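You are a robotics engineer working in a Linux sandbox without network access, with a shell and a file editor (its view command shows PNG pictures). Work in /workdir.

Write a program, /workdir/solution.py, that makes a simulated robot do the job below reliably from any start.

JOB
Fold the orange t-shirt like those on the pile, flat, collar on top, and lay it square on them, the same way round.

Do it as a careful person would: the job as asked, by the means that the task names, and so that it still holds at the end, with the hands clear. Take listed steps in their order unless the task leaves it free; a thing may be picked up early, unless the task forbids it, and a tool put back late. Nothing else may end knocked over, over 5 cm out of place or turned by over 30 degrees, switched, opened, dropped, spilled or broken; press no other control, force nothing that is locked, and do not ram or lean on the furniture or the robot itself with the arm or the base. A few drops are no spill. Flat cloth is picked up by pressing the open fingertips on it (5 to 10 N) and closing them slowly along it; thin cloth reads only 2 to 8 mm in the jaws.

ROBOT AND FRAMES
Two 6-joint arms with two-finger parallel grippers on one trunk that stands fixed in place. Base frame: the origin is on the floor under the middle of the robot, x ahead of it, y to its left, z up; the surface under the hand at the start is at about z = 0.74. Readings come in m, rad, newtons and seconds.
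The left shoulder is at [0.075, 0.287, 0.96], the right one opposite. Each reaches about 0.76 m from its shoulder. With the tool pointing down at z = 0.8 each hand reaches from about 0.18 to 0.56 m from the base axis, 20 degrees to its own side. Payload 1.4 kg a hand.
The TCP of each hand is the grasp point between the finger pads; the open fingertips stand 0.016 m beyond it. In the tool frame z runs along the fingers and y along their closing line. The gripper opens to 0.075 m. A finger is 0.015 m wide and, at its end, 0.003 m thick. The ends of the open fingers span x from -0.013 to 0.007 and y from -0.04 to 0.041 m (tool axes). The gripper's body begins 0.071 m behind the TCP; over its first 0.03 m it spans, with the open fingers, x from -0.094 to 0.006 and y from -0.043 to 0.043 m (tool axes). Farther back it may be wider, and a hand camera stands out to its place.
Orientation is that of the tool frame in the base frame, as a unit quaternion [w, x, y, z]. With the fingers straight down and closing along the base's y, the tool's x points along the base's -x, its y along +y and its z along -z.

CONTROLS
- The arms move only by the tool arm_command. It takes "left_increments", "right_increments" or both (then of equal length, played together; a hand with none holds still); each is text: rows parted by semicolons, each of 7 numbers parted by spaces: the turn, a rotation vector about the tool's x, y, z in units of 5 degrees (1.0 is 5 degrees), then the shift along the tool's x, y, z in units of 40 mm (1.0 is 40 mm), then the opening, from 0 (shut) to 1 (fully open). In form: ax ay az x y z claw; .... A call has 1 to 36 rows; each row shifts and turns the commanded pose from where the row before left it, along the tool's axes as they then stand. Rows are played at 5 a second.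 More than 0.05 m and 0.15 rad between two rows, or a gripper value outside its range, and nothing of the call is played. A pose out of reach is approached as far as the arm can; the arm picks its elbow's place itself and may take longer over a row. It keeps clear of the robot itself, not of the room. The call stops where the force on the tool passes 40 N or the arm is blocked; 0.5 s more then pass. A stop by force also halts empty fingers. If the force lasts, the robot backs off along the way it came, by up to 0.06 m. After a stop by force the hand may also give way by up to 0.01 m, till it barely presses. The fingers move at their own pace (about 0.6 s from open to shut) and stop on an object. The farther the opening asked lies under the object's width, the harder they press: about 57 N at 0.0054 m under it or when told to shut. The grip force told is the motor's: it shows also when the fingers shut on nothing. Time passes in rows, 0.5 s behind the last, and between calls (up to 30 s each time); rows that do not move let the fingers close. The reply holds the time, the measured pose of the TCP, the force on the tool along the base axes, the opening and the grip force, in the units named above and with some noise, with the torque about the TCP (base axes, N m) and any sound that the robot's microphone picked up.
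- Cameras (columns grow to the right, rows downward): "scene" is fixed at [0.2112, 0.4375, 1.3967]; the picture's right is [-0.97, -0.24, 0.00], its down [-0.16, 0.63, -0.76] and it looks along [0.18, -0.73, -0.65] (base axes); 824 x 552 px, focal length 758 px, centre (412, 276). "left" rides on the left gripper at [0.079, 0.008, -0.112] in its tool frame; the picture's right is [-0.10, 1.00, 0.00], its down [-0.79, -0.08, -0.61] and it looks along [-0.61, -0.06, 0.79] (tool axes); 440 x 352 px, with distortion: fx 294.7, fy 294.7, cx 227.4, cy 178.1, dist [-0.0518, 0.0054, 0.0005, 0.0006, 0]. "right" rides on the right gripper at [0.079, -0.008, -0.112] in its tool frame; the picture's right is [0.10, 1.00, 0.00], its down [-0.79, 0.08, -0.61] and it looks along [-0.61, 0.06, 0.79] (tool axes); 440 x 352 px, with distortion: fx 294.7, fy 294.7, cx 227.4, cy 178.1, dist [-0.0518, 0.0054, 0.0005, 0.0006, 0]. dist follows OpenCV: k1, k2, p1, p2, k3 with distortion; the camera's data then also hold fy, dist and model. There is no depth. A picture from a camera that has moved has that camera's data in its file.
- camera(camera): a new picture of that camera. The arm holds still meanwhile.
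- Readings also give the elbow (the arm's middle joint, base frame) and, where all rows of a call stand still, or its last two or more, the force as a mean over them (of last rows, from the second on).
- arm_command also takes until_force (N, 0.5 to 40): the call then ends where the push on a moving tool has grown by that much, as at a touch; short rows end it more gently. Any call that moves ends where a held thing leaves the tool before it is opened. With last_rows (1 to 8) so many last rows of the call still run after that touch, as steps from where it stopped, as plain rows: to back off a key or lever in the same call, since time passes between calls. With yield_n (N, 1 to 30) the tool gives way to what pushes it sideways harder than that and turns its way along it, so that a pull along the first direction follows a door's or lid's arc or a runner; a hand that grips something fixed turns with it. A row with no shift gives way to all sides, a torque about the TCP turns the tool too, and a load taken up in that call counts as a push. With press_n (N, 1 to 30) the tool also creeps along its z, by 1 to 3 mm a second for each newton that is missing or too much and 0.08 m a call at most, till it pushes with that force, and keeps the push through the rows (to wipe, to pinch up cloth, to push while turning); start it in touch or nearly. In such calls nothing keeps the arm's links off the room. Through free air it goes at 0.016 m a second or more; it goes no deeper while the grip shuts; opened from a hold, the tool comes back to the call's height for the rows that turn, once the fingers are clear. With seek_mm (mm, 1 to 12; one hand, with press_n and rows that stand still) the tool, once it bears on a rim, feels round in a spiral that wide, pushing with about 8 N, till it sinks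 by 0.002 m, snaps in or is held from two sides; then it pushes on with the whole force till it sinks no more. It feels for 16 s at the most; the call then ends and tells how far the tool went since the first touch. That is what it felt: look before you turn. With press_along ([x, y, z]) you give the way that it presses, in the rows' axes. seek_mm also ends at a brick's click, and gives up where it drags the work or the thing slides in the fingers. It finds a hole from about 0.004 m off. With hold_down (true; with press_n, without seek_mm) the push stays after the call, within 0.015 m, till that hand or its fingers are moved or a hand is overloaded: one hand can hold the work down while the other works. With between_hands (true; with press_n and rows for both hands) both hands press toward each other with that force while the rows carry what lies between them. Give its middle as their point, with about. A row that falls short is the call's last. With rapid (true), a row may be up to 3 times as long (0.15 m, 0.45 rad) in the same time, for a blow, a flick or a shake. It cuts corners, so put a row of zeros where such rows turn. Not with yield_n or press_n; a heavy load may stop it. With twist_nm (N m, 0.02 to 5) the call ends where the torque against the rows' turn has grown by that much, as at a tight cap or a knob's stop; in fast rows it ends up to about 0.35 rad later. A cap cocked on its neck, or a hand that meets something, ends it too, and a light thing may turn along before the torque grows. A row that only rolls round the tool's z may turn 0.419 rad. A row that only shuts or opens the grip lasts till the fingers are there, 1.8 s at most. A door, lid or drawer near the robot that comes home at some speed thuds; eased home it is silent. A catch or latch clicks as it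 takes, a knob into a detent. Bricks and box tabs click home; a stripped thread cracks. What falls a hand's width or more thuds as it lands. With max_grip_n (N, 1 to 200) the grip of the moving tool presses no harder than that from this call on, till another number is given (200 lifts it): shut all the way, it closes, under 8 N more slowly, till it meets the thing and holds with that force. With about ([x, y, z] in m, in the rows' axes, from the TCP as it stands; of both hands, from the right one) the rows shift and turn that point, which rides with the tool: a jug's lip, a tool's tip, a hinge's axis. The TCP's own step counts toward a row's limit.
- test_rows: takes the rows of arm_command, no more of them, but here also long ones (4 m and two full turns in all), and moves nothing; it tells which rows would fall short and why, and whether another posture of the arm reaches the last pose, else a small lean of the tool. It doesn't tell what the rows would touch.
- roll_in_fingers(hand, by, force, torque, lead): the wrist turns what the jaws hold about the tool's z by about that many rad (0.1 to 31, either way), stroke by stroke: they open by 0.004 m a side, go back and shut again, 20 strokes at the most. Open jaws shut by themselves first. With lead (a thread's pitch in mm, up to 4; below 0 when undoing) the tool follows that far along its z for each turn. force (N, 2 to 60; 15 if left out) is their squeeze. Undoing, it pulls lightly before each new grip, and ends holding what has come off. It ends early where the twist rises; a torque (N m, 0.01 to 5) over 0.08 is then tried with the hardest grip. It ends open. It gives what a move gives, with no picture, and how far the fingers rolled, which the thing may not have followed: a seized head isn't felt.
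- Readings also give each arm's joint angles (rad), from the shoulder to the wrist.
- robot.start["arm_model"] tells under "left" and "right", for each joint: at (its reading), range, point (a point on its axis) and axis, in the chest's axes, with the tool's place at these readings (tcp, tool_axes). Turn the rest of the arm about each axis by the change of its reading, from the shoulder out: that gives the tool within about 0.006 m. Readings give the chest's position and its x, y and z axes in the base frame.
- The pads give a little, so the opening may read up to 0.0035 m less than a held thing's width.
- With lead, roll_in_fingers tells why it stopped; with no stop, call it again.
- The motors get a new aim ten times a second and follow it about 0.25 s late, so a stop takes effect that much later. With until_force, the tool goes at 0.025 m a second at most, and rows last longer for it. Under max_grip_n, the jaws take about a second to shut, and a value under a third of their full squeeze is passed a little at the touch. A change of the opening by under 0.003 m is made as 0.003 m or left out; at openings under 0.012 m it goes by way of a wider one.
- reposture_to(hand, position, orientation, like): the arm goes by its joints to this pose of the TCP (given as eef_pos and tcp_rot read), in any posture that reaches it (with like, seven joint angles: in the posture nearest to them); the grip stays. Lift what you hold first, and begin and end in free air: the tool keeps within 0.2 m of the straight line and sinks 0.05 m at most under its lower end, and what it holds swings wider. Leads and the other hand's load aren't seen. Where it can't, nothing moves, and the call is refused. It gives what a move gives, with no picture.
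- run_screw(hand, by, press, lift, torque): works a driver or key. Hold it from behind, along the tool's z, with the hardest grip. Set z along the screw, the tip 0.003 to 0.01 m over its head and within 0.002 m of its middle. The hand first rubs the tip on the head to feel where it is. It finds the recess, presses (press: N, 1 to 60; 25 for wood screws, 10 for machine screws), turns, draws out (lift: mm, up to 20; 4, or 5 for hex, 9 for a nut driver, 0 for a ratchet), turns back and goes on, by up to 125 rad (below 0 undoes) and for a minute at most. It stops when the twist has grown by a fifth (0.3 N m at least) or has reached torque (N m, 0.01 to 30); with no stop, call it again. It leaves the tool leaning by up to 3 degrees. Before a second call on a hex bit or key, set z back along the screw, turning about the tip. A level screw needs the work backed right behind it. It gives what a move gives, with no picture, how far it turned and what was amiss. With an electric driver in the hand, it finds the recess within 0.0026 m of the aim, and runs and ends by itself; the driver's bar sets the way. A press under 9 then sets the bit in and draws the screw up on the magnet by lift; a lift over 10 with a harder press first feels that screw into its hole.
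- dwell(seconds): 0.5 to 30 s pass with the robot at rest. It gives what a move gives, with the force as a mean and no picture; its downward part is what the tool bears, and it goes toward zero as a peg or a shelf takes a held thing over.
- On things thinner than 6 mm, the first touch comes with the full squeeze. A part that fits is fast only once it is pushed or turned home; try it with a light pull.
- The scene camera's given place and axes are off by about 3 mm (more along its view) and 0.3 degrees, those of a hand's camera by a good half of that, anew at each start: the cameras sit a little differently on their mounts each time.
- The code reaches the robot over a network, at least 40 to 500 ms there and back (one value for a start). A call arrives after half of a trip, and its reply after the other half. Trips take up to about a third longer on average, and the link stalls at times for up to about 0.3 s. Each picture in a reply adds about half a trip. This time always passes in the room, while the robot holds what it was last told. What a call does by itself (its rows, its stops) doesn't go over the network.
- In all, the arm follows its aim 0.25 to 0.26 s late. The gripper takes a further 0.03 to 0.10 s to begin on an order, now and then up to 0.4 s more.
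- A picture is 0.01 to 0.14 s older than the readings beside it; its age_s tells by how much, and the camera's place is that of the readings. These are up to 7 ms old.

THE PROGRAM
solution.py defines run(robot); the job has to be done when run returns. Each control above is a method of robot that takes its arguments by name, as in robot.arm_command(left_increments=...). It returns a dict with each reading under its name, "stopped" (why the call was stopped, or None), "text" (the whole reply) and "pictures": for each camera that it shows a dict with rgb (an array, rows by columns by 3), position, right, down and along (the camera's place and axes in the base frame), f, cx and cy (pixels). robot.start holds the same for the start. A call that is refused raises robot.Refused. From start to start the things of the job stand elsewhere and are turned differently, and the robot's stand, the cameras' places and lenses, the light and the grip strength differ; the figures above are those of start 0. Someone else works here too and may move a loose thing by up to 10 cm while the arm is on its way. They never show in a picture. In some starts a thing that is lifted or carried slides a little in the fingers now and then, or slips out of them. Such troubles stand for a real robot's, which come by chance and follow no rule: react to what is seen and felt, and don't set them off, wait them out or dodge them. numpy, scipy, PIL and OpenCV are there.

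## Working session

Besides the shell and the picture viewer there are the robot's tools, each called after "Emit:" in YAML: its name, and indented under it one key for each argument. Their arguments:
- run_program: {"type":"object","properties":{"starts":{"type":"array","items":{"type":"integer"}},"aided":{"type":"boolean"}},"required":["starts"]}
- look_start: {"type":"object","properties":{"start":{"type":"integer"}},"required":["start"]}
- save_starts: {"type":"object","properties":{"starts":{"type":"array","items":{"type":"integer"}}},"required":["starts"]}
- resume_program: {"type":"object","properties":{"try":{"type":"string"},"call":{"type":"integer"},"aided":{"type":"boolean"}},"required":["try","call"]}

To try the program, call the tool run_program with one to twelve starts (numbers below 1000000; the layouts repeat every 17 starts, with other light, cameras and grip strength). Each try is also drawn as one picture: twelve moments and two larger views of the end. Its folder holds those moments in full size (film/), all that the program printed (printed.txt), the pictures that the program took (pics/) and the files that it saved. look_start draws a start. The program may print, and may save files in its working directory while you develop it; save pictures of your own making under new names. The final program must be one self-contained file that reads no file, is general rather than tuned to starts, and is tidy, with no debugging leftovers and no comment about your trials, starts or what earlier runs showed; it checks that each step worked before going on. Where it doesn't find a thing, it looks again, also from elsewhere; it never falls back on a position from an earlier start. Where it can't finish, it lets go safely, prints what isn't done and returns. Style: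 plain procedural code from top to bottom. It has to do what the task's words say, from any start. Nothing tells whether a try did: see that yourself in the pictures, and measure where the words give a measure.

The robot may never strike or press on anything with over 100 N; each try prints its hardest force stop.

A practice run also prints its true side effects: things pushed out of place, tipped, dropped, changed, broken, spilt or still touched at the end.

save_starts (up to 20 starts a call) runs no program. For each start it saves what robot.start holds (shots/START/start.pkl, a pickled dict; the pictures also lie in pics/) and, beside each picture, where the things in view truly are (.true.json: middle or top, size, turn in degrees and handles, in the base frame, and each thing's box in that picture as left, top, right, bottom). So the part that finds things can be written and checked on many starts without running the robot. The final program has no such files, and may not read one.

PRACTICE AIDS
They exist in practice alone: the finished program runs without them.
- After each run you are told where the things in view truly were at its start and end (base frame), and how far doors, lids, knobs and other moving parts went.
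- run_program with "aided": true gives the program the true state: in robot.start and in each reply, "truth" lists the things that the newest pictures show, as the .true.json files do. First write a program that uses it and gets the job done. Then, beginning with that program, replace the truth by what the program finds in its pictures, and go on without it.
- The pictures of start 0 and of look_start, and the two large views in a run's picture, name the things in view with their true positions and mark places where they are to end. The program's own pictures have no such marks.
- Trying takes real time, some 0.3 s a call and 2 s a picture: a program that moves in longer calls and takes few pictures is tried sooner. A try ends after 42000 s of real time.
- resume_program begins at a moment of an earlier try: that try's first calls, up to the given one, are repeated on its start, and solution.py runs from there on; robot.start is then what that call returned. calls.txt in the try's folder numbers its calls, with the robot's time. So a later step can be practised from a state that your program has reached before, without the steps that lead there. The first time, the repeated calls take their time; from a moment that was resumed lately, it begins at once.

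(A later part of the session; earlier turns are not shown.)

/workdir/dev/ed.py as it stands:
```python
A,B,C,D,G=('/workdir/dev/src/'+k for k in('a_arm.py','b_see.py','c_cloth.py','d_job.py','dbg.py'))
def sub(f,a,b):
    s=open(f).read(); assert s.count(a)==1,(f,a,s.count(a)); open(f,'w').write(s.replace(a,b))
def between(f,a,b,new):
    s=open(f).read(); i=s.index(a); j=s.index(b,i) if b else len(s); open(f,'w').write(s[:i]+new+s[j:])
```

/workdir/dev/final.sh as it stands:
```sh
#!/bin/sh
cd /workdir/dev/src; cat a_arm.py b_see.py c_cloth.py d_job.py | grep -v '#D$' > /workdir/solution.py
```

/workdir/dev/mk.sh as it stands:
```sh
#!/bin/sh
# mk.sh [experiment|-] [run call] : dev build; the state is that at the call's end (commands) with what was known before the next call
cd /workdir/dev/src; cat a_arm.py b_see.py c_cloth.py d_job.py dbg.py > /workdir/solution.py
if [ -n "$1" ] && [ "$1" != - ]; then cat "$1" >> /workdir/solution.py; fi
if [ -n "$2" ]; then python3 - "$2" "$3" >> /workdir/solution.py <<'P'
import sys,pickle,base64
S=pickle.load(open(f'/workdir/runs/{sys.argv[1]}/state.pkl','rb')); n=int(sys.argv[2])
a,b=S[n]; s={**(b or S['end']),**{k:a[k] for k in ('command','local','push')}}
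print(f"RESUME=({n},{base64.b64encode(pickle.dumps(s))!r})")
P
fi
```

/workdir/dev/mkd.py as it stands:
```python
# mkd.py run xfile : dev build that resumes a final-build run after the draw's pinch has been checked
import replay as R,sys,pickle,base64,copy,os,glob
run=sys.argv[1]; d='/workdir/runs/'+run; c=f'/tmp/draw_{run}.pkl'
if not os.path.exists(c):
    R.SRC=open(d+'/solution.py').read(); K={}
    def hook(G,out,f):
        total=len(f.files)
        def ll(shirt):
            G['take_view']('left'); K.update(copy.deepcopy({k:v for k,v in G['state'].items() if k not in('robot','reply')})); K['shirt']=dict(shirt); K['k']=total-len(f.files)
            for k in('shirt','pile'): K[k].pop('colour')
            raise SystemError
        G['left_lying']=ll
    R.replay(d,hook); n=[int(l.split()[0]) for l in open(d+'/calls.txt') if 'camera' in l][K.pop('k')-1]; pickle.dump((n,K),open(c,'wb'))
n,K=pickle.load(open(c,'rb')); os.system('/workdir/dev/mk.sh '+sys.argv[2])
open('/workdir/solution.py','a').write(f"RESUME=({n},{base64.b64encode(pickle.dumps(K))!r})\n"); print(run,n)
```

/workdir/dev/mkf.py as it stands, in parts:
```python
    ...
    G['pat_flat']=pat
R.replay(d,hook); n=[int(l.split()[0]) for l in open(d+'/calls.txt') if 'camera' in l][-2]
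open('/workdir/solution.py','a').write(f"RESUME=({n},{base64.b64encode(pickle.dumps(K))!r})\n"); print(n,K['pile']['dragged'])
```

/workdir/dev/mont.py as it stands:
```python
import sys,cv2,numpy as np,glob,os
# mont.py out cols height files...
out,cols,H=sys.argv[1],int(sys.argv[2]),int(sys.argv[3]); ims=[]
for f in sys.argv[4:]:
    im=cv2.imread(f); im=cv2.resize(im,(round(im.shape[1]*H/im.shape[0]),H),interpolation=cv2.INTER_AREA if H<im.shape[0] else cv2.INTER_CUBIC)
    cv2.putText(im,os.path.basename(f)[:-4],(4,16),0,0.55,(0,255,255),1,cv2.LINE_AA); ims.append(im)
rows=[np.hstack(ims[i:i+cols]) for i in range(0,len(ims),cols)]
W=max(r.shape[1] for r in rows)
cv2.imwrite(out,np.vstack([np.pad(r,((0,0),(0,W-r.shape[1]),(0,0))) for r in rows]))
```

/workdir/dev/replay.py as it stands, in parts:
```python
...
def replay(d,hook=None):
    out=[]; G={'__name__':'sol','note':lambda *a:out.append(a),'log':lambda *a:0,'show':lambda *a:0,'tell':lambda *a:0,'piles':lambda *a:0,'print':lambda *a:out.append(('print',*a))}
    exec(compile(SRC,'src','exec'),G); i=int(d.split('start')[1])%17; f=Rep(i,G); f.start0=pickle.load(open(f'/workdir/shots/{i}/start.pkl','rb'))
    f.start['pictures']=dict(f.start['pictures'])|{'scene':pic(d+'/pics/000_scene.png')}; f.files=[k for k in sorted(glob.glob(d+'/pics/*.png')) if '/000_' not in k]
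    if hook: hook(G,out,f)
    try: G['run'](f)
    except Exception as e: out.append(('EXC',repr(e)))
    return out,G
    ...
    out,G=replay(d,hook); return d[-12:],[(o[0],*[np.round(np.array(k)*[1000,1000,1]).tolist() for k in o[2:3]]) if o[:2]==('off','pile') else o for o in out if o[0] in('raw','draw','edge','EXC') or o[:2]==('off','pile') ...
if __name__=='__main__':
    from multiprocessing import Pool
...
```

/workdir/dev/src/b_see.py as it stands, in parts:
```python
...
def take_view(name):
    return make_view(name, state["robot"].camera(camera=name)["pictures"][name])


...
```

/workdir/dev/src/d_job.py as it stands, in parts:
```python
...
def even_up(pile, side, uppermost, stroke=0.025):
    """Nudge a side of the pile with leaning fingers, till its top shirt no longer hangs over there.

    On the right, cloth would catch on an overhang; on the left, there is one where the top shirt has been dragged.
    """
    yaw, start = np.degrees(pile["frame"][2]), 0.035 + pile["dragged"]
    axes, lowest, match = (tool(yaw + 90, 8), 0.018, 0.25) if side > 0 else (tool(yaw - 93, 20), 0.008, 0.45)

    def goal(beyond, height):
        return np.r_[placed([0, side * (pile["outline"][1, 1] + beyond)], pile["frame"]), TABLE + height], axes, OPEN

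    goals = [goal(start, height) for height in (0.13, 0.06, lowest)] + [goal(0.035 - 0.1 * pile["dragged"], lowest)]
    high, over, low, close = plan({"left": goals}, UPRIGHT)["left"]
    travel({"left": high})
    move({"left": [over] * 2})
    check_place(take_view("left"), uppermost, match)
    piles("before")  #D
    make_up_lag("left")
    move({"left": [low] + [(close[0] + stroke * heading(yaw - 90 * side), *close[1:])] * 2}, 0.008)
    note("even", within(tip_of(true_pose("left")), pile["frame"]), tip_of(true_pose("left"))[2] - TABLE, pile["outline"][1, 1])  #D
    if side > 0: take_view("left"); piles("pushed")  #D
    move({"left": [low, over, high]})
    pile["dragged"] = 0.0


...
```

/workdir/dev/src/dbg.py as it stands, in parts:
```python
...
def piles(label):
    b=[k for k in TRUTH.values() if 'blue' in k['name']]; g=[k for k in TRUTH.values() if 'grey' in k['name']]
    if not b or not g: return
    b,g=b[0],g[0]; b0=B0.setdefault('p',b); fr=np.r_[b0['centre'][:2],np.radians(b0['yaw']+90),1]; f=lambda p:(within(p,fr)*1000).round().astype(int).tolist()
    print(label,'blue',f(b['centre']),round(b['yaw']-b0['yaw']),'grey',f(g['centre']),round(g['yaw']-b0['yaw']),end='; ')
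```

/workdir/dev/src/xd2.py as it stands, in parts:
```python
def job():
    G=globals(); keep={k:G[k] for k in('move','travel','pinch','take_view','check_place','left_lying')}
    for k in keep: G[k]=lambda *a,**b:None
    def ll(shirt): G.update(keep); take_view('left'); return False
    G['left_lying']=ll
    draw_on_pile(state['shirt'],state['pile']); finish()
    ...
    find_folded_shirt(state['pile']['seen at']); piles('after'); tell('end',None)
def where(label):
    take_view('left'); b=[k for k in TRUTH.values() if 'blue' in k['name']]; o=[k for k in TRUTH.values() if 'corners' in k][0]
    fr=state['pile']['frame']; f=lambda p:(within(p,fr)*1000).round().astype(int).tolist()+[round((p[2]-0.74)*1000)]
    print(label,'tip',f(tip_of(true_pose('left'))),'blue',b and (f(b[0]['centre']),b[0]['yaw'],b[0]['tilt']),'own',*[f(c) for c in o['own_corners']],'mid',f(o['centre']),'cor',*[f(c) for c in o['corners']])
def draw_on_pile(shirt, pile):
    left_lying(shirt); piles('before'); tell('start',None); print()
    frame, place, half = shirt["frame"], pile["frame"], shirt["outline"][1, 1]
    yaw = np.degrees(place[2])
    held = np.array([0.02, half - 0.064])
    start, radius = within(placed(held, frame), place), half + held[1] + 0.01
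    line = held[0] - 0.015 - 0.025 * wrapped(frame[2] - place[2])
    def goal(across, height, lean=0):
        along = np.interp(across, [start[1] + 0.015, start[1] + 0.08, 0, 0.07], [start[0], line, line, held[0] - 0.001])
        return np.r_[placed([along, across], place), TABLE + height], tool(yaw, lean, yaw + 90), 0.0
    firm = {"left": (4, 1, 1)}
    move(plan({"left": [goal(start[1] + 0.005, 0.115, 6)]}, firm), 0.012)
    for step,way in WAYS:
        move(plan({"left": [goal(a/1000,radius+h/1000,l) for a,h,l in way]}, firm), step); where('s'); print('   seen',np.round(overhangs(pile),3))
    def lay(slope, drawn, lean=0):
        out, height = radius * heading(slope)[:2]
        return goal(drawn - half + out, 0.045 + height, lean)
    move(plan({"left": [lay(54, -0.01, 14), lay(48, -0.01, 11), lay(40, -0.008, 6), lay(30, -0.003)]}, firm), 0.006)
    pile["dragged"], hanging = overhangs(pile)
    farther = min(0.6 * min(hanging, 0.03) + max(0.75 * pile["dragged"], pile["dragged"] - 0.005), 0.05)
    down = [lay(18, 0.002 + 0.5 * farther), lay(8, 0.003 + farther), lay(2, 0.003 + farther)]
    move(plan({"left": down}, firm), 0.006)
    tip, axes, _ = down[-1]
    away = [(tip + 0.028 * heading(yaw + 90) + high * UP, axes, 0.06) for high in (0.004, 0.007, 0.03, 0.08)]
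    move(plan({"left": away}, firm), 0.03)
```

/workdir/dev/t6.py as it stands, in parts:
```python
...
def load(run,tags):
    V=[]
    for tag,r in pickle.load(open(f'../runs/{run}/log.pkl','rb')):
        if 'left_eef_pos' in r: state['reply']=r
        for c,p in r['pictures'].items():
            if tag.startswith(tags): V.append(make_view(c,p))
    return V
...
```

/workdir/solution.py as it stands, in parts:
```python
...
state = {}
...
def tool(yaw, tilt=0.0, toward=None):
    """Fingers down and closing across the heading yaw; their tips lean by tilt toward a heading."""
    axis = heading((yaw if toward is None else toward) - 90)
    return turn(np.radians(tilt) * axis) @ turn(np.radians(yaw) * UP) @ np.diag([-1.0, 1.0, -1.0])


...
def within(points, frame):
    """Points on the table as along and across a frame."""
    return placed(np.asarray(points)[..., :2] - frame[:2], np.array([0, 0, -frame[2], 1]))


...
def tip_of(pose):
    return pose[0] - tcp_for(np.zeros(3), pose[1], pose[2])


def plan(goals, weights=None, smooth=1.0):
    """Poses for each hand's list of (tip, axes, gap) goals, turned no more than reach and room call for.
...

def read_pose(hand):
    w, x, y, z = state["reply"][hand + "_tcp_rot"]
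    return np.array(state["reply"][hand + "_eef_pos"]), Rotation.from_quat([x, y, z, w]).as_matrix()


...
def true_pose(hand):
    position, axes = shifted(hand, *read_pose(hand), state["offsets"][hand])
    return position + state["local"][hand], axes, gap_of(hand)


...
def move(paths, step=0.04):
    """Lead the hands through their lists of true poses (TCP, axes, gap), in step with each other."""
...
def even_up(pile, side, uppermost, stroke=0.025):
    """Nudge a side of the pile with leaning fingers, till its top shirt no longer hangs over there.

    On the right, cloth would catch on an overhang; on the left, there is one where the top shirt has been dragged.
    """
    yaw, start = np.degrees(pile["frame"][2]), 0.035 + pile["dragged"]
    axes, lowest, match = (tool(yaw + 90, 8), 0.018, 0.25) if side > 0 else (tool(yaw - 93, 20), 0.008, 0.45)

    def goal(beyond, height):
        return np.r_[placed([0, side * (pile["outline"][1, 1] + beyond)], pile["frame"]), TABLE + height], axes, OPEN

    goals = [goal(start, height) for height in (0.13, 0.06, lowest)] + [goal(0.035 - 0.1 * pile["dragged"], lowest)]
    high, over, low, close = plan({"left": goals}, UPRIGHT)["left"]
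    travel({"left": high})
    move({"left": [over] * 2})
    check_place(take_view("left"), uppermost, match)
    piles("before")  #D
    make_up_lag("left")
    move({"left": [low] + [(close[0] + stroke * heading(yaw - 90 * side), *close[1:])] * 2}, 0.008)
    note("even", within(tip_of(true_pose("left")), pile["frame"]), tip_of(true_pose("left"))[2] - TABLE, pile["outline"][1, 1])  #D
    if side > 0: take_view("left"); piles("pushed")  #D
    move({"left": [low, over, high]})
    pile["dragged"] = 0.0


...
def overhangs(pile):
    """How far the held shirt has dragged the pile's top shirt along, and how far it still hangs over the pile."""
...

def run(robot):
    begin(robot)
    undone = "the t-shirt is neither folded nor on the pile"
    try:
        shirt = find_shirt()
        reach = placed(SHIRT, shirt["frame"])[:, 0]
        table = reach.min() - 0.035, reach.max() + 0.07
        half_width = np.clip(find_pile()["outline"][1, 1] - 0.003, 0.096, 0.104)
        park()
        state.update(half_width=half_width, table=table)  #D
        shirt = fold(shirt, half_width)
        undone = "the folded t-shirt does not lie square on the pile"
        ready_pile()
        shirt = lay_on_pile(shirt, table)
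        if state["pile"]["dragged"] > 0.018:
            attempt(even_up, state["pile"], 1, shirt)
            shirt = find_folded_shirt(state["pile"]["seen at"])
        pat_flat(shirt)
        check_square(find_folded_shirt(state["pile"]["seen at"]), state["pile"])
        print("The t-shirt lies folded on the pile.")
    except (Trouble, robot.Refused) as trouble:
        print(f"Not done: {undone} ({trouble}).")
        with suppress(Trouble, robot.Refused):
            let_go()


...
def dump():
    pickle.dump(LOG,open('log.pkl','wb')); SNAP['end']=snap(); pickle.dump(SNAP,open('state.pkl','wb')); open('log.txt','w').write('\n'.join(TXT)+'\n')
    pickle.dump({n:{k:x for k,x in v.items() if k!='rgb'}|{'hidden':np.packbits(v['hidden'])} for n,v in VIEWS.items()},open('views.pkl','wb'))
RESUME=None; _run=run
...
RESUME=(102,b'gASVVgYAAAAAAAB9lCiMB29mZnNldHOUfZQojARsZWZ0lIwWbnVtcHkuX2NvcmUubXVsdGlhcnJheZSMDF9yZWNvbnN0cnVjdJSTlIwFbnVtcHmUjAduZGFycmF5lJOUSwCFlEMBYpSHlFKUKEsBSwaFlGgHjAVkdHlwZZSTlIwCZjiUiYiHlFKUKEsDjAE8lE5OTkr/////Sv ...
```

Emit:
resume_program:
  try: "152_start266"
  call: 102
  aided: true

```text
start 266: the program ran to its end; ended at 233 s after 17 calls; force stops 0; side effects: none; picture: runs/154_start266/film.png
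truly, at the start (base frame, m): orange t-shirt middle [0.481, -0.057, 0.742], its own corners (two of the hem, then the upper outer ends) [[0.204, -0.212, 0.742], [0.241, 0.151, 0.742], [0.635, 0.203, 0.743], [0.579, -0.343, 0.743]], the middle of its top edge [0.704, -0.08, 0.742], 100% lying open; folded blue t-shirt middle [0.399, 0.404, 0.771], turned -69.0 degrees; folded grey t-shirt middle [0.401, 0.408, 0.75], turned -70.0 degrees
truly, at the end (base frame, m): orange t-shirt middle [0.389, 0.402, 0.795], its own corners (two of the hem, then the upper outer ends) [[0.462, 0.488, 0.792], [0.478, 0.342, 0.796], [0.419, 0.365, 0.802], [0.353, 0.387, 0.79]], the middle of its top edge [0.476, 0.461, 0.789], 28% lying open; folded blue t-shirt middle [0.392, 0.414, 0.771], turned -66.0 degrees; folded grey t-shirt middle [0.399, 0.41, 0.75], turned -70.0 degrees
before blue [0, 0] 0 grey [3, -1] -3; start blue [0, 0] 0 sep 16 ; 
s tip [6, -92, 167] blue ([11, 3, 31], -67.0, 0) own [93, -73, 127] [68, -143, 14] [13, -120, 50] [-42, -100, 83] mid [-2, -112, 90] cor [-80, -162, 25] [108, -187, 17] [92, -58, 145] [-109, -42, 157]
[107] off slide 0.005 hang 0.044
s30 blue [0, 0] 0 sep 135 ;    seen [0.005 0.044]
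s tip [4, -56, 169] blue ([11, 3, 31], -67.0, 0) own [91, -46, 128] [62, -136, 20] [9, -112, 56] [-43, -77, 88] mid [-3, -88, 95] cor [-74, -152, 26] [107, -161, 12] [87, -21, 180] [-111, -11, 153]
[110] off slide 0.006 hang 0.044
s30 blue [0, 0] 0 sep 143 ;    seen [0.006 0.044]
s tip [4, -24, 162] blue ([9, 5, 31], -67.0, 0) own [92, -28, 121] [58, -128, 27] [9, -101, 62] [-43, -58, 85] mid [-3, -69, 94] cor [-88, -129, 21] [103, -148, 14] [91, 4, 169] [-110, 17, 140]
[113] off slide 0.008 hang 0.039
s30 blue [-1, 3] 0 sep 142 ;    seen [0.008 0.039]
[115] off slide 0.007 hang 0.027
s30 blue [-2, 5] 1 sep 143 ; after blue [-2, 5] 1 grey [3, -1] -3; end blue [-2, 5] 1 [[-98, -101, 58], [93, -116, 41], [87, 110, 51], [-129, 84, 52]] sep 147 top 0.824
```

```bash
cd /workdir/dev; python3 mont.py /tmp/g.png 3 440 $(ls /workdir/runs/154_start266/pics/*left.png | tail -7 | sed -n '1p;5p;7p')
cp src/xd2.py src/xdC.py; cat >> src/xdC.py <<'E'
WAYS=[(0.012,[(-170,-36,12),(-115,-23,15),(-98,-12,15)]),(0.007,[(-85,0,15)]),(0.007,[(-72,12,15)]),(0.007,[(-58,21,15)]),(0.007,[(-37,21,15),(-20,14,15)])]
E
sed -i "s/; print('   seen',np.round(overhangs(pile),3))//" src/xdC.py src/xd2.py
python3 mkd.py 152_start266 xdC.py
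```

```text
152_start266 102
```

View /tmp/g.png

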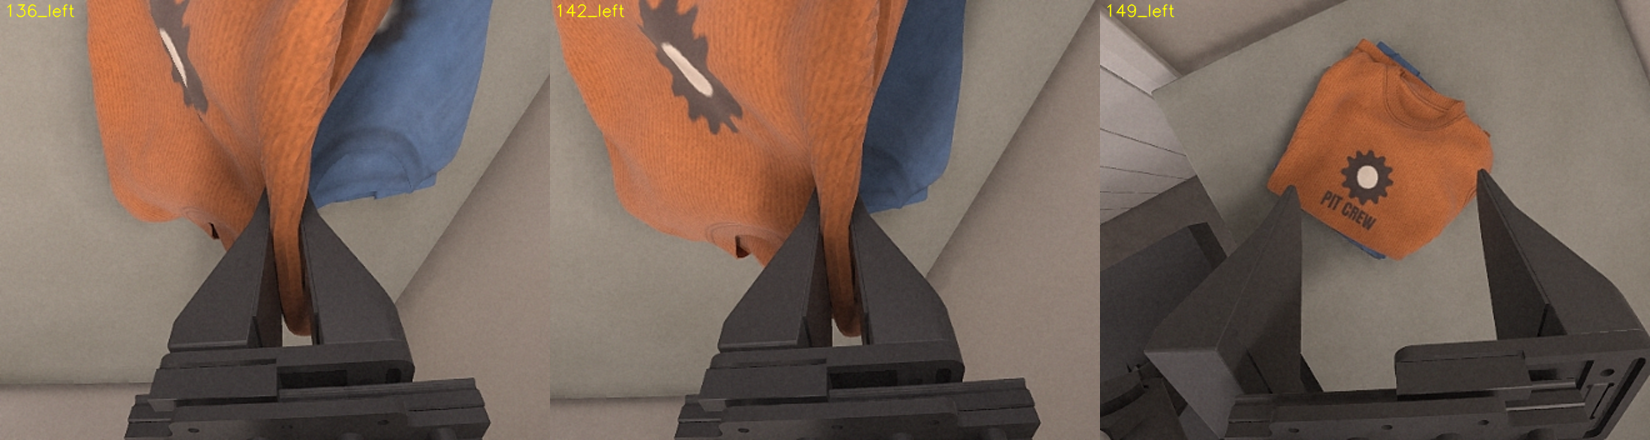

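Emit:
resume_program:
  try: "152_start266"
  call: 102
  aided: true

```text
start 266: the program ran to its end; ended at 235 s after 18 calls; force stops 0; side effects: none; picture: runs/155_start266/film.png
truly, at the start (base frame, m): orange t-shirt middle [0.481, -0.057, 0.742], its own corners (two of the hem, then the upper outer ends) [[0.204, -0.212, 0.742], [0.241, 0.151, 0.742], [0.635, 0.203, 0.743], [0.579, -0.343, 0.743]], the middle of its top edge [0.704, -0.08, 0.742], 100% lying open; folded blue t-shirt middle [0.399, 0.404, 0.771], turned -69.0 degrees; folded grey t-shirt middle [0.401, 0.408, 0.75], turned -70.0 degrees
truly, at the end (base frame, m): orange t-shirt middle [0.385, 0.41, 0.795], its own corners (two of the hem, then the upper outer ends) [[0.462, 0.486, 0.792], [0.496, 0.454, 0.791], [0.404, 0.421, 0.79], [0.351, 0.391, 0.79]], the middle of its top edge [0.475, 0.462, 0.789], 27% lying open; folded blue t-shirt middle [0.385, 0.419, 0.771], turned -67.0 degrees
before blue [0, 0] 0 grey [3, -1] -3; start blue [0, 0] 0 sep 16 ; 
s tip [7, -101, 135] blue ([11, 3, 31], -67.0, 0) own [95, -97, 94] [105, -118, 62] [15, -110, 75] [-42, -110, 52] mid [-5, -121, 71] cor [-103, -171, 8] [102, -201, 7] [94, -73, 132] [-98, -43, 124]
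s tip [10, -89, 147] blue ([8, 2, 34], -68.0, 1) own [96, -93, 103] [107, -117, 68] [15, -102, 84] [-41, -97, 63] mid [-4, -111, 80] cor [-101, -157, 9] [103, -186, 7] [97, -67, 156] [-97, -34, 136]
s tip [9, -76, 158] blue ([4, 16, 38], -67.0, 4) own [94, -80, 114] [106, -100, 73] [13, -89, 93] [-41, -83, 75] mid [-5, -96, 89] cor [-98, -137, 11] [94, -166, 10] [96, -54, 167] [-102, -24, 148]
s tip [8, -61, 167] blue ([4, 15, 31], -67.0, 0) own [95, -52, 124] [112, -75, 80] [17, -76, 99] [-39, -70, 83] mid [-2, -82, 96] cor [-92, -124, 15] [98, -141, 14] [93, -28, 162] [-110, -18, 159]
s tip [6, -24, 161] blue ([4, 15, 31], -67.0, 0) own [92, -31, 119] [109, -58, 80] [16, -53, 97] [-41, -50, 82] mid [-4, -61, 97] cor [-95, -118, 25] [96, -136, 28] [93, 0, 163] [-113, 13, 147]
[116] off slide 0.014 hang 0.019
s30 blue [-7, 13] 0 sep 49 ; after blue [-7, 13] 0 grey [3, -1] -3; end blue [-7, 13] 0 [[-106, -88, 60], [99, -101, 46], [86, 108, 49], [-129, 90, 54]] sep 47 top 0.825
```

```bash
cd /workdir/dev; cat > mkd.py <<'E'
# mkd.py xfile runs... : dev build that resumes final-build runs after the draw's pinch has been checked
import replay as R,sys,pickle,base64,copy,os,glob
def get(run):
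    d='/workdir/runs/'+run; c=f'/tmp/draw_{run}.pkl'
    if not os.path.exists(c):
        R.SRC=open(d+'/solution.py').read(); K={}
        def hook(G,out,f):
            total=len(f.files)
            def ll(shirt):
                G['take_view']('left'); K.update(copy.deepcopy({k:v for k,v in G['state'].items() if k not in('robot','reply')})); K['shirt']=dict(shirt); K['k']=total-len(f.files); K['at']=G['read_pose']('left')[0]
                for k in('shirt','pile'): K[k].pop('colour')
                raise SystemError
            G['left_lying']=ll
        R.replay(d,hook); n=[int(l.split()[0]) for l in open(d+'/calls.txt') if 'camera' in l][K.pop('k')-1]; pickle.dump((n,K),open(c,'wb'))
    return pickle.load(open(c,'rb'))
os.system('/workdir/dev/mk.sh '+sys.argv[1]); t='ALL=[]\n'
for run in sys.argv[2:]:
    n,K=get(run); at=K.pop('at',K['command']['left'][0]); print(run,n)
    t+=f"ALL.append(({at.tolist()},({n},{base64.b64encode(pickle.dumps(K))!r})))\n"
open('/workdir/solution.py','a').write(t+"_r2=run\ndef run(robot):\n    global RESUME\n    RESUME=min(ALL,key=lambda a:np.linalg.norm(np.subtract(a[0],robot.start['left_eef_pos'])))[1]; _r2(robot)\n")
E
python3 - <<'E'
s=open('/workdir/dev/src/xd2.py').read()
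a=s.index('    for step,way in WAYS:'); b=s.index('    def lay(')
s=s[:a]+'''    def go(step,*way):
        move(plan({"left": [goal(a/1000,radius+h/1000,15) for a,h in way]}, firm), step); return where('s')
    climb(go)
'''+s[b:]
s+='''
def where(label):
    G=globals(); k=G['note'],G['tell']; G['note']=lambda *a:SEEN.append(a[2]); G['tell']=lambda *a:0; overhangs(state['pile']); G['note'],G['tell']=k
    b=[k for k in TRUTH.values() if 'blue' in k['name']]; o=[k for k in TRUTH.values() if 'corners' in k][0]
    fr=state['pile']['frame']; f=lambda p:' '.join(map(str,(within(p,fr)*1000).round().astype(int).tolist()+[round((p[2]-0.74)*1000)]))
    print('tip',f(tip_of(true_pose('left'))),'| seen',round(SEEN[-1]*1000),'blue',f(b[0]['centre']),round(b[0]['yaw']),'t',b[0]['tilt'],'| hem',f(o['own_corners'][0]),',',f(o['own_corners'][1]),'| cor',f(o['corners'][0]),',',f(o['corners'][1])); return SEEN[-1]*1000
SEEN=[]
'''
open('/workdir/dev/src/xd3.py','w').write(s)
open('/workdir/dev/src/xdR.py','w').write(s+'''
def climb(go):
    base=go(0.012,(-170,-36),(-105,-23))
    for p in (-84,-14),(-74,-2),(-64,10),(-52,21),(-37,21):
        d=go(0.007,p)-base
        if d>7:
            go(0.012,(-100,-12),(-115,-20))
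            for p in (-98,-12),(-80,4),(-62,18),(-45,21): go(0.007,(p[0]+0.5*d,p[1]))
            break
    go(0.007,(-20,14))
''')
E
python3 mkd.py xdR.py 152_start266 151_start258 151_start254
```

```text
152_start266 102
151_start258 109
151_start254 101
```

Emit:
resume_program:
  try: "152_start266"
  call: 102
  aided: true

```text
start 266: the program ran to its end; ended at 243 s after 28 calls; force stops 0; side effects: none; picture: runs/156_start266/film.png
truly, at the start (base frame, m): orange t-shirt middle [0.481, -0.057, 0.742], its own corners (two of the hem, then the upper outer ends) [[0.204, -0.212, 0.742], [0.241, 0.151, 0.742], [0.635, 0.203, 0.743], [0.579, -0.343, 0.743]], the middle of its top edge [0.704, -0.08, 0.742], 100% lying open; folded blue t-shirt middle [0.399, 0.404, 0.771], turned -69.0 degrees; folded grey t-shirt middle [0.401, 0.408, 0.75], turned -70.0 degrees
truly, at the end (base frame, m): orange t-shirt middle [0.385, 0.408, 0.795], its own corners (two of the hem, then the upper outer ends) [[0.462, 0.482, 0.791], [0.496, 0.45, 0.793], [0.404, 0.418, 0.79], [0.353, 0.389, 0.789]], the middle of its top edge [0.479, 0.462, 0.794], 27% lying open; folded blue t-shirt middle [0.381, 0.423, 0.771], turned -67.0 degrees
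before blue [0, 0] 0 grey [3, -1] -3; start blue [0, 0] 0 sep 16 ; 
tip 5 -108 125 | seen 4 blue 11 3 31 -67 t 0 | hem 94 -96 85 , 100 -118 61 | cor -102 -192 8 , 106 -210 12
tip 7 -87 134 | seen 5 blue 11 3 31 -67 t 0 | hem 95 -89 93 , 105 -110 65 | cor -105 -167 9 , 100 -192 7
tip 8 -79 145 | seen 6 blue 10 3 35 -68 t 2 | hem 95 -85 102 , 106 -108 72 | cor -103 -154 10 , 101 -178 7
tip 7 -68 156 | seen 20 blue 4 17 37 -67 t 5 | hem 94 -73 112 , 105 -94 77 | cor -102 -136 13 , 101 -155 7
tip 6 -114 131 | seen 13 blue 3 17 31 -67 t 0 | hem 92 -100 88 , 107 -86 61 | cor -104 -134 20 , 105 -163 14
tip 5 -92 136 | seen 20 blue 3 17 31 -67 t 0 | hem 90 -80 91 , 108 -83 63 | cor -105 -134 20 , 105 -163 14
tip 7 -76 151 | seen 19 blue 3 17 31 -67 t 0 | hem 92 -68 106 , 108 -90 68 | cor -99 -141 16 , 103 -162 6
tip 8 -58 164 | seen 20 blue 3 17 31 -67 t 0 | hem 93 -49 119 , 112 -70 76 | cor -95 -125 15 , 109 -135 11
tip 5 -41 168 | seen 19 blue 3 17 31 -67 t 0 | hem 90 -37 123 , 111 -62 84 | cor -95 -121 22 , 107 -125 19
tip 5 -23 162 | seen 21 blue 2 19 31 -67 t 0 | hem 90 -26 117 , 110 -53 81 | cor -97 -117 26 , 105 -122 21
[126] off slide 0.02 hang 0.01
s30 blue [-9, 18] 0 sep 50 ; after blue [-9, 18] 0 grey [3, -1] -3; end blue [-9, 18] 0 [[-106, -91, 60], [99, -102, 42], [86, 105, 50], [-131, 86, 53]] sep 47 top 0.825
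```

Emit:
resume_program:
  try: "151_start258"
  call: 109
  aided: true

```text
start 258: the program ran to its end; ended at 276 s after 30 calls; force stops 0; side effects: none; picture: runs/157_start258/film.png
truly, at the start (base frame, m): orange t-shirt middle [0.514, -0.114, 0.742], its own corners (two of the hem, then the upper outer ends) [[0.252, -0.293, 0.742], [0.257, 0.071, 0.742], [0.644, 0.158, 0.743], [0.637, -0.39, 0.743]], the middle of its top edge [0.738, -0.117, 0.742], 100% lying open; folded blue t-shirt middle [0.501, 0.345, 0.771], turned -96.0 degrees; folded grey t-shirt middle [0.502, 0.341, 0.75], turned -97.0 degrees
truly, at the end (base frame, m): orange t-shirt middle [0.495, 0.359, 0.797], its own corners (two of the hem, then the upper outer ends) [[0.582, 0.36, 0.787], [0.594, 0.343, 0.791], [0.512, 0.384, 0.79], [0.492, 0.371, 0.793]], the middle of its top edge [0.605, 0.346, 0.783], 25% lying open; folded blue t-shirt middle [0.493, 0.364, 0.771], turned -97.0 degrees
before blue [0, 0] 0 grey [1, -5] -1; start blue [0, 0] 0 sep 21 ; 
tip 4 -109 122 | seen -2 blue 4 -2 31 -96 t 0 | hem 71 -106 68 , 65 -91 75 | cor 94 -182 8 , 71 -64 112
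tip 7 -89 129 | seen 1 blue 4 -2 31 -96 t 0 | hem 78 -93 80 , 71 -79 84 | cor 94 -165 9 , 78 -51 119
tip 9 -78 142 | seen 0 blue 4 -2 31 -96 t 0 | hem 77 -87 98 , 74 -81 96 | cor 69 -165 9 , 106 -76 129
tip 9 -69 156 | seen 0 blue 2 -1 31 -97 t 0 | hem 77 -79 111 , 76 -74 107 | cor 66 -158 22 , 107 -68 144
tip 8 -57 167 | seen 16 blue -5 14 34 -96 t 2 | hem 74 -65 121 , 74 -61 116 | cor 64 -141 30 , 105 -56 156
tip 5 -117 131 | seen 5 blue -8 14 31 -97 t 0 | hem 68 -112 77 , 74 -91 64 | cor 61 -159 9 , 87 -70 50
tip 4 -94 135 | seen 13 blue -8 14 31 -97 t 0 | hem 68 -93 80 , 76 -80 66 | cor 72 -151 7 , 86 -64 58
tip 6 -74 150 | seen 14 blue -8 14 31 -97 t 0 | hem 69 -74 94 , 78 -82 71 | cor 61 -155 9 , 103 -73 138
tip 8 -55 168 | seen 15 blue -8 14 31 -97 t 0 | hem 72 -57 115 , 84 -67 93 | cor 69 -140 34 , 106 -53 159
tip 6 -40 170 | seen 15 blue -8 14 31 -97 t 0 | hem 70 -45 116 , 84 -53 95 | cor 69 -135 43 , 104 -38 159
tip 4 -24 165 | seen 16 blue -8 14 31 -97 t 0 | hem 69 -33 110 , 82 -43 91 | cor 69 -133 49 , 102 -23 151
[135] off slide 0.016 hang 0.011
s30 blue [-11, 16] -1 sep 23 ; after blue [-11, 16] -1 grey [1, -5] -1; end blue [-11, 16] -1 [[-114, -89, 58], [100, -87, 40], [92, 103, 62], [-102, 102, 46]] sep 21 top 0.829
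```

```bash
cd /workdir/dev; grep -n "def overhangs" -A78 src/d_job.py | sed -n 1,85p
```

```text
307:def overhangs(pile):
308-    """How far the held shirt has dragged the pile's top shirt along, and how far it still hangs over the pile."""
309-    view, half, steps = take_view("left"), pile["outline"][1, 1], np.arange(-0.035, 0.055, 0.0005)
310-
311-    def edge_beyond(side, votes):
312-        spots = np.stack(np.meshgrid(np.arange(0, 0.051, 0.01), side * (half + steps), indexing="ij"), -1)
313-        where, shown = pixels_of(view, np.dstack([placed(spots, pile["frame"]), np.full(spots.shape[:2], PILE_TOP)]))
314-        return np.median(steps[(votes[where] * shown).cumsum(1).argmax(1)])
315-
316-    held = orange(view["rgb"])
317-    dragged = edge_beyond(1, np.where(blue(view["rgb"]), 1, held - 1)) + 0.005
318-    hanging = edge_beyond(-1, 2 * held - 1) - 0.011
319-    note("off", "slide", round(dragged, 3), "hang", round(hanging, 3)); tell("s30", None)  #D
320-    return max(dragged, 0), max(hanging, 0)
321-
322-
323-def draw_on_pile(shirt, pile):
324-    """Pinch the edge that faces the pile, draw the shirt steeply up on to the pile and lay it down about its far edge.
325-
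326-    Hanging free, the shirt would fall open. The pinch is deep enough to hold the far side's sleeve too. It lies toward
327-    the collar, or the hem's corner would get tucked under; so the shirt trails the hand a little aslant. It is set
328-    right only once it lies nearly flat, when it no longer drags the shirt under it.
329-    """
330-    frame, place, half = shirt["frame"], pile["frame"], shirt["outline"][1, 1]
331-    yaw, repeats = np.degrees(place[2]), min(state["repeats"], 2)
332-    held = np.array([0.02, half - 0.064 + 0.004 * repeats])
333-    grasp = plan_pinches({"left": (placed(held, frame), np.degrees(frame[2]) - 90)}, OPEN, 4)["left"]
334-    start, radius = within(grasp["spot"], place), half + held[1] + 0.01
335-    line = held[0] - 0.015 - 0.025 * wrapped(frame[2] - place[2])
336-
337-    def goal(across, height, lean=0):
338-        along = np.interp(across, [start[1] + 0.015, start[1] + 0.08, 0, 0.07], [start[0], line, line, held[0] - 0.001])
339-        return np.r_[placed([along, across], place), TABLE + height], tool(yaw, lean, yaw + 90), 0.0
340-
341-    way = [(start[1] - 0.01, 0.045), (start[1] - 0.01, 0.08), (start[1] + 0.005, 0.115, 6),
342-           (-0.17, radius - 0.036, 12), (-0.097, radius - 0.023, 15), (-0.079, radius - 0.015, 15),
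343-           (-0.061, radius + 0.01, 15), (-0.052, radius + 0.021, 15), (-0.037, radius + 0.021, 15),
344-           (-0.02, radius + 0.014, 15)]
345-    firm = {"left": (4, 1, 1)}
346-    path = plan({"left": [goal(*point) for point in way]}, firm)["left"]
347-    travel(poses_for({"left": goal_over(grasp, 0.11)}))
348-    move({"left": hover(grasp, 0.05)})
349-    view = take_view("left")
350-    piles("after"); tell("start", None)  #D
351-    check_place(view, shirt, 0.68)
352-    check_place(view, pile, 0.45)
353-    pinch({"left": grasp}, 0.065 * np.sum((grasp["spot"] - shoulder("left")[:2]) ** 2) - 0.004)
354-    move({"left": [pinch_pose(grasp, TABLE + 0.015, 0.0)] + path[:2] + path[1:2]}, 0.02)
355-    note("gap", gap_of("left"))  #D
356-    if gap_of("left") < 0.0055 - 0.001 * repeats or left_lying(shirt):
357-        move({"left": [path[0]] + [pinch_pose(grasp, TABLE + 0.015, gap) for gap in (0.0, 0.05, 0.05)]}, 0.02)
358-        raise Trouble("the left hand has not got all layers of the shirt")
359-    move({"left": path[2:5]}, 0.012)
360-    move({"left": path[5:]}, 0.007)
361-    check_hold(["left"])
362-
363-    def lay(slope, drawn, lean=0):
364-        out, height = radius * heading(slope)[:2]
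365-        return goal(drawn - half + out, 0.045 + height, lean)
366-
367-    move(plan({"left": [lay(54, -0.01, 14), lay(48, -0.01, 11), lay(40, -0.008, 6), lay(30, -0.003)]}, firm), 0.006)
368-    pile["dragged"], hanging = overhangs(pile)
369-    farther = min(0.6 * min(hanging, 0.03) + max(0.75 * pile["dragged"], pile["dragged"] - 0.005), 0.05)
370-    down = [lay(18, 0.002 + 0.5 * farther), lay(8, 0.003 + farther), lay(2, 0.003 + farther)]
371-    move(plan({"left": down}, firm), 0.006)
372-    tip, axes, _ = down[-1]
373-    away = [(tip + 0.028 * heading(yaw + 90) + high * UP, axes, 0.06) for high in (0.004, 0.007, 0.03, 0.08)]
374-    move(plan({"left": away}, firm), 0.03)
375-
376-
377-def pat_flat(shirt):
378-    """Press down the puffed fold, and the hump that the pinch has left, with the open fingertips."""
379-    frame, (length, width) = shirt["frame"], shirt["outline"][2]
380-    spots = [(0.025 - length, across, OPEN) for across in (-0.04, 0, 0.04)]
381-    spots += [(along, width - 0.045, 0.03) for along in (-0.015, 0.02, 0.055)]
382-
383-    def goal(along, across, gap, height):
384-        return np.r_[placed([along, across], frame), PILE_TOP + height], tool(np.degrees(frame[2])), gap
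385-
```

```bash
cd /workdir/dev; cat > t99.py <<'E'
import replay as R,sys,glob,numpy as np
def one(d):
    R.SRC=''.join(open(f'/workdir/dev/old/src_{"152" if "/152" in d else "150"}/{f}.py').read() for f in ('a_arm','b_see','c_cloth','d_job')).replace('if side > 0: take_view("left"); piles("pushed")','pass')
    out,G=R.replay(d); return d[-12:],[round(o[1],2) for o in out if o[0]=='place'],[o[2:] for o in out if o[:2]==('off','slide')],[(o[2]*[1000,1000,1]).round() for o in out if o[:2]==('off','pile')],[o for o in out if o[0]=='EXC']
if __name__=='__main__':
    from multiprocessing import Pool
    with Pool(2) as P:
        for r in P.imap(one,[k for a in sys.argv[1:] for k in sorted(glob.glob('/workdir/runs/'+a))]): print(*r)
E
timeout 300 python3 t99.py '152*266' '152*263' '152*267' '151*254' '151*257' '151*258'
```

```text
152_start266 [np.float64(0.79), np.float64(0.84), np.float64(0.89), np.float64(0.2)] [(np.float64(0.06), 'hang', np.float64(0.001))] [array([-6., 33.,  8.])] []
152_start263 [np.float64(0.83)] [] [] []
152_start267 [np.float64(0.92), np.float64(0.84), np.float64(0.72), np.float64(0.91)] [(np.float64(0.018), 'hang', np.float64(0.008))] [] [('EXC', "IndexError('pop from empty list')")]
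151_start254 [np.float64(0.89), np.float64(0.87), np.float64(0.7), np.float64(0.67)] [(np.float64(0.028), 'hang', np.float64(-0.005))] [array([-5., -7., -5.])] []
151_start257 [np.float64(0.78), np.float64(0.82), np.float64(0.56), np.float64(0.58)] [(np.float64(0.02), 'hang', np.float64(0.002))] [array([-13.,  -8.,   1.])] []
151_start258 [np.float64(0.93), np.float64(0.86), np.float64(0.64), np.float64(0.55)] [(np.float64(0.049), 'hang', np.float64(-0.012))] [array([-21., -12.,  -9.])] []
```

```bash
cd /workdir/dev; cat > /tmp/e.py <<'E'
from ed import *
sub(D,'''    return max(dragged, 0), max(hanging, 0)


def draw_on_pile''','''    return dragged, hanging


def climb(path, retreat, pile):
    """Raise the held shirt along the pile's side; if it catches there and takes the top shirt along, back off first."""
    for _ in range(2):
        move({"left": path[:1]}, 0.007)
        at_rest = overhangs(pile)[0]
        for pose in path[1:]:
            move({"left": [pose]}, 0.007)
            if overhangs(pile)[0] > at_rest + 0.007:
                break
        else:
            return
        move({"left": retreat}, 0.012)
    move({"left": path}, 0.007)


def draw_on_pile''')
sub(D,'''    way = [(start[1] - 0.01, 0.045), (start[1] - 0.01, 0.08), (start[1] + 0.005, 0.115, 6),
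           (-0.17, radius - 0.036, 12), (-0.097, radius - 0.023, 15), (-0.079, radius - 0.015, 15),
           (-0.061, radius + 0.01, 15), (-0.052, radius + 0.021, 15), (-0.037, radius + 0.021, 15),
           (-0.02, radius + 0.014, 15)]
''','''    rise = [(-0.079, -0.015), (-0.07, -0.002), (-0.064, 0.006), (-0.058, 0.014), (-0.051, 0.021), (-0.037, 0.021)]
    retreat = [(-0.1, -0.012), (-0.115, -0.02)]
    way = [(start[1] - 0.01, 0.045), (start[1] - 0.01, 0.08), (start[1] + 0.005, 0.115, 6),
           (-0.17, radius - 0.036, 12), (-0.097, radius - 0.023, 15)]
    way += [(across, radius + height, 15) for across, height in rise + retreat]
''')
sub(D,'''    move({"left": path[5:]}, 0.007)
''','''    climb(path[5:-2], path[-2:], pile)
''')
sub(D,'''    pile["dragged"], hanging = overhangs(pile)
''','''    pile["dragged"], hanging = np.maximum(overhangs(pile), 0)
''')
sub(D,'[lay(54, -0.01, 14), lay(48, -0.01, 11)','[lay(53, -0.007, 14), lay(48, -0.01, 11)')
sub(D,'(tool(yaw + 90, 8), 0.018, 0.25)','(tool(yaw + 90, 8), 0.018, 0.15)')
E
PYTHONPATH=.:$PYTHONPATH python3 /tmp/e.py; ./final.sh; awk 'length>120' ../solution.py | wc -l; awk 'length>125' ../solution.py; timeout 500 python3 fake.py 0 3 4 6 8 13 16; cp ../solution.py old/final_158.py; rm -rf old/src_158; cp -r src old/src_158
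```

```text
0
0 folded t=266 {}
3 folded t=261 {'r1': (0.004, 0)}
4 folded t=281 {'r1': (0.005, 0)}
6 folded t=260 {'r5': (0.01, 0)}
8 folded t=258 {}
13 folded t=261 {'r1': (0.004, 0), 'r5': (0.012, 0)}
16 folded t=260 {}
```

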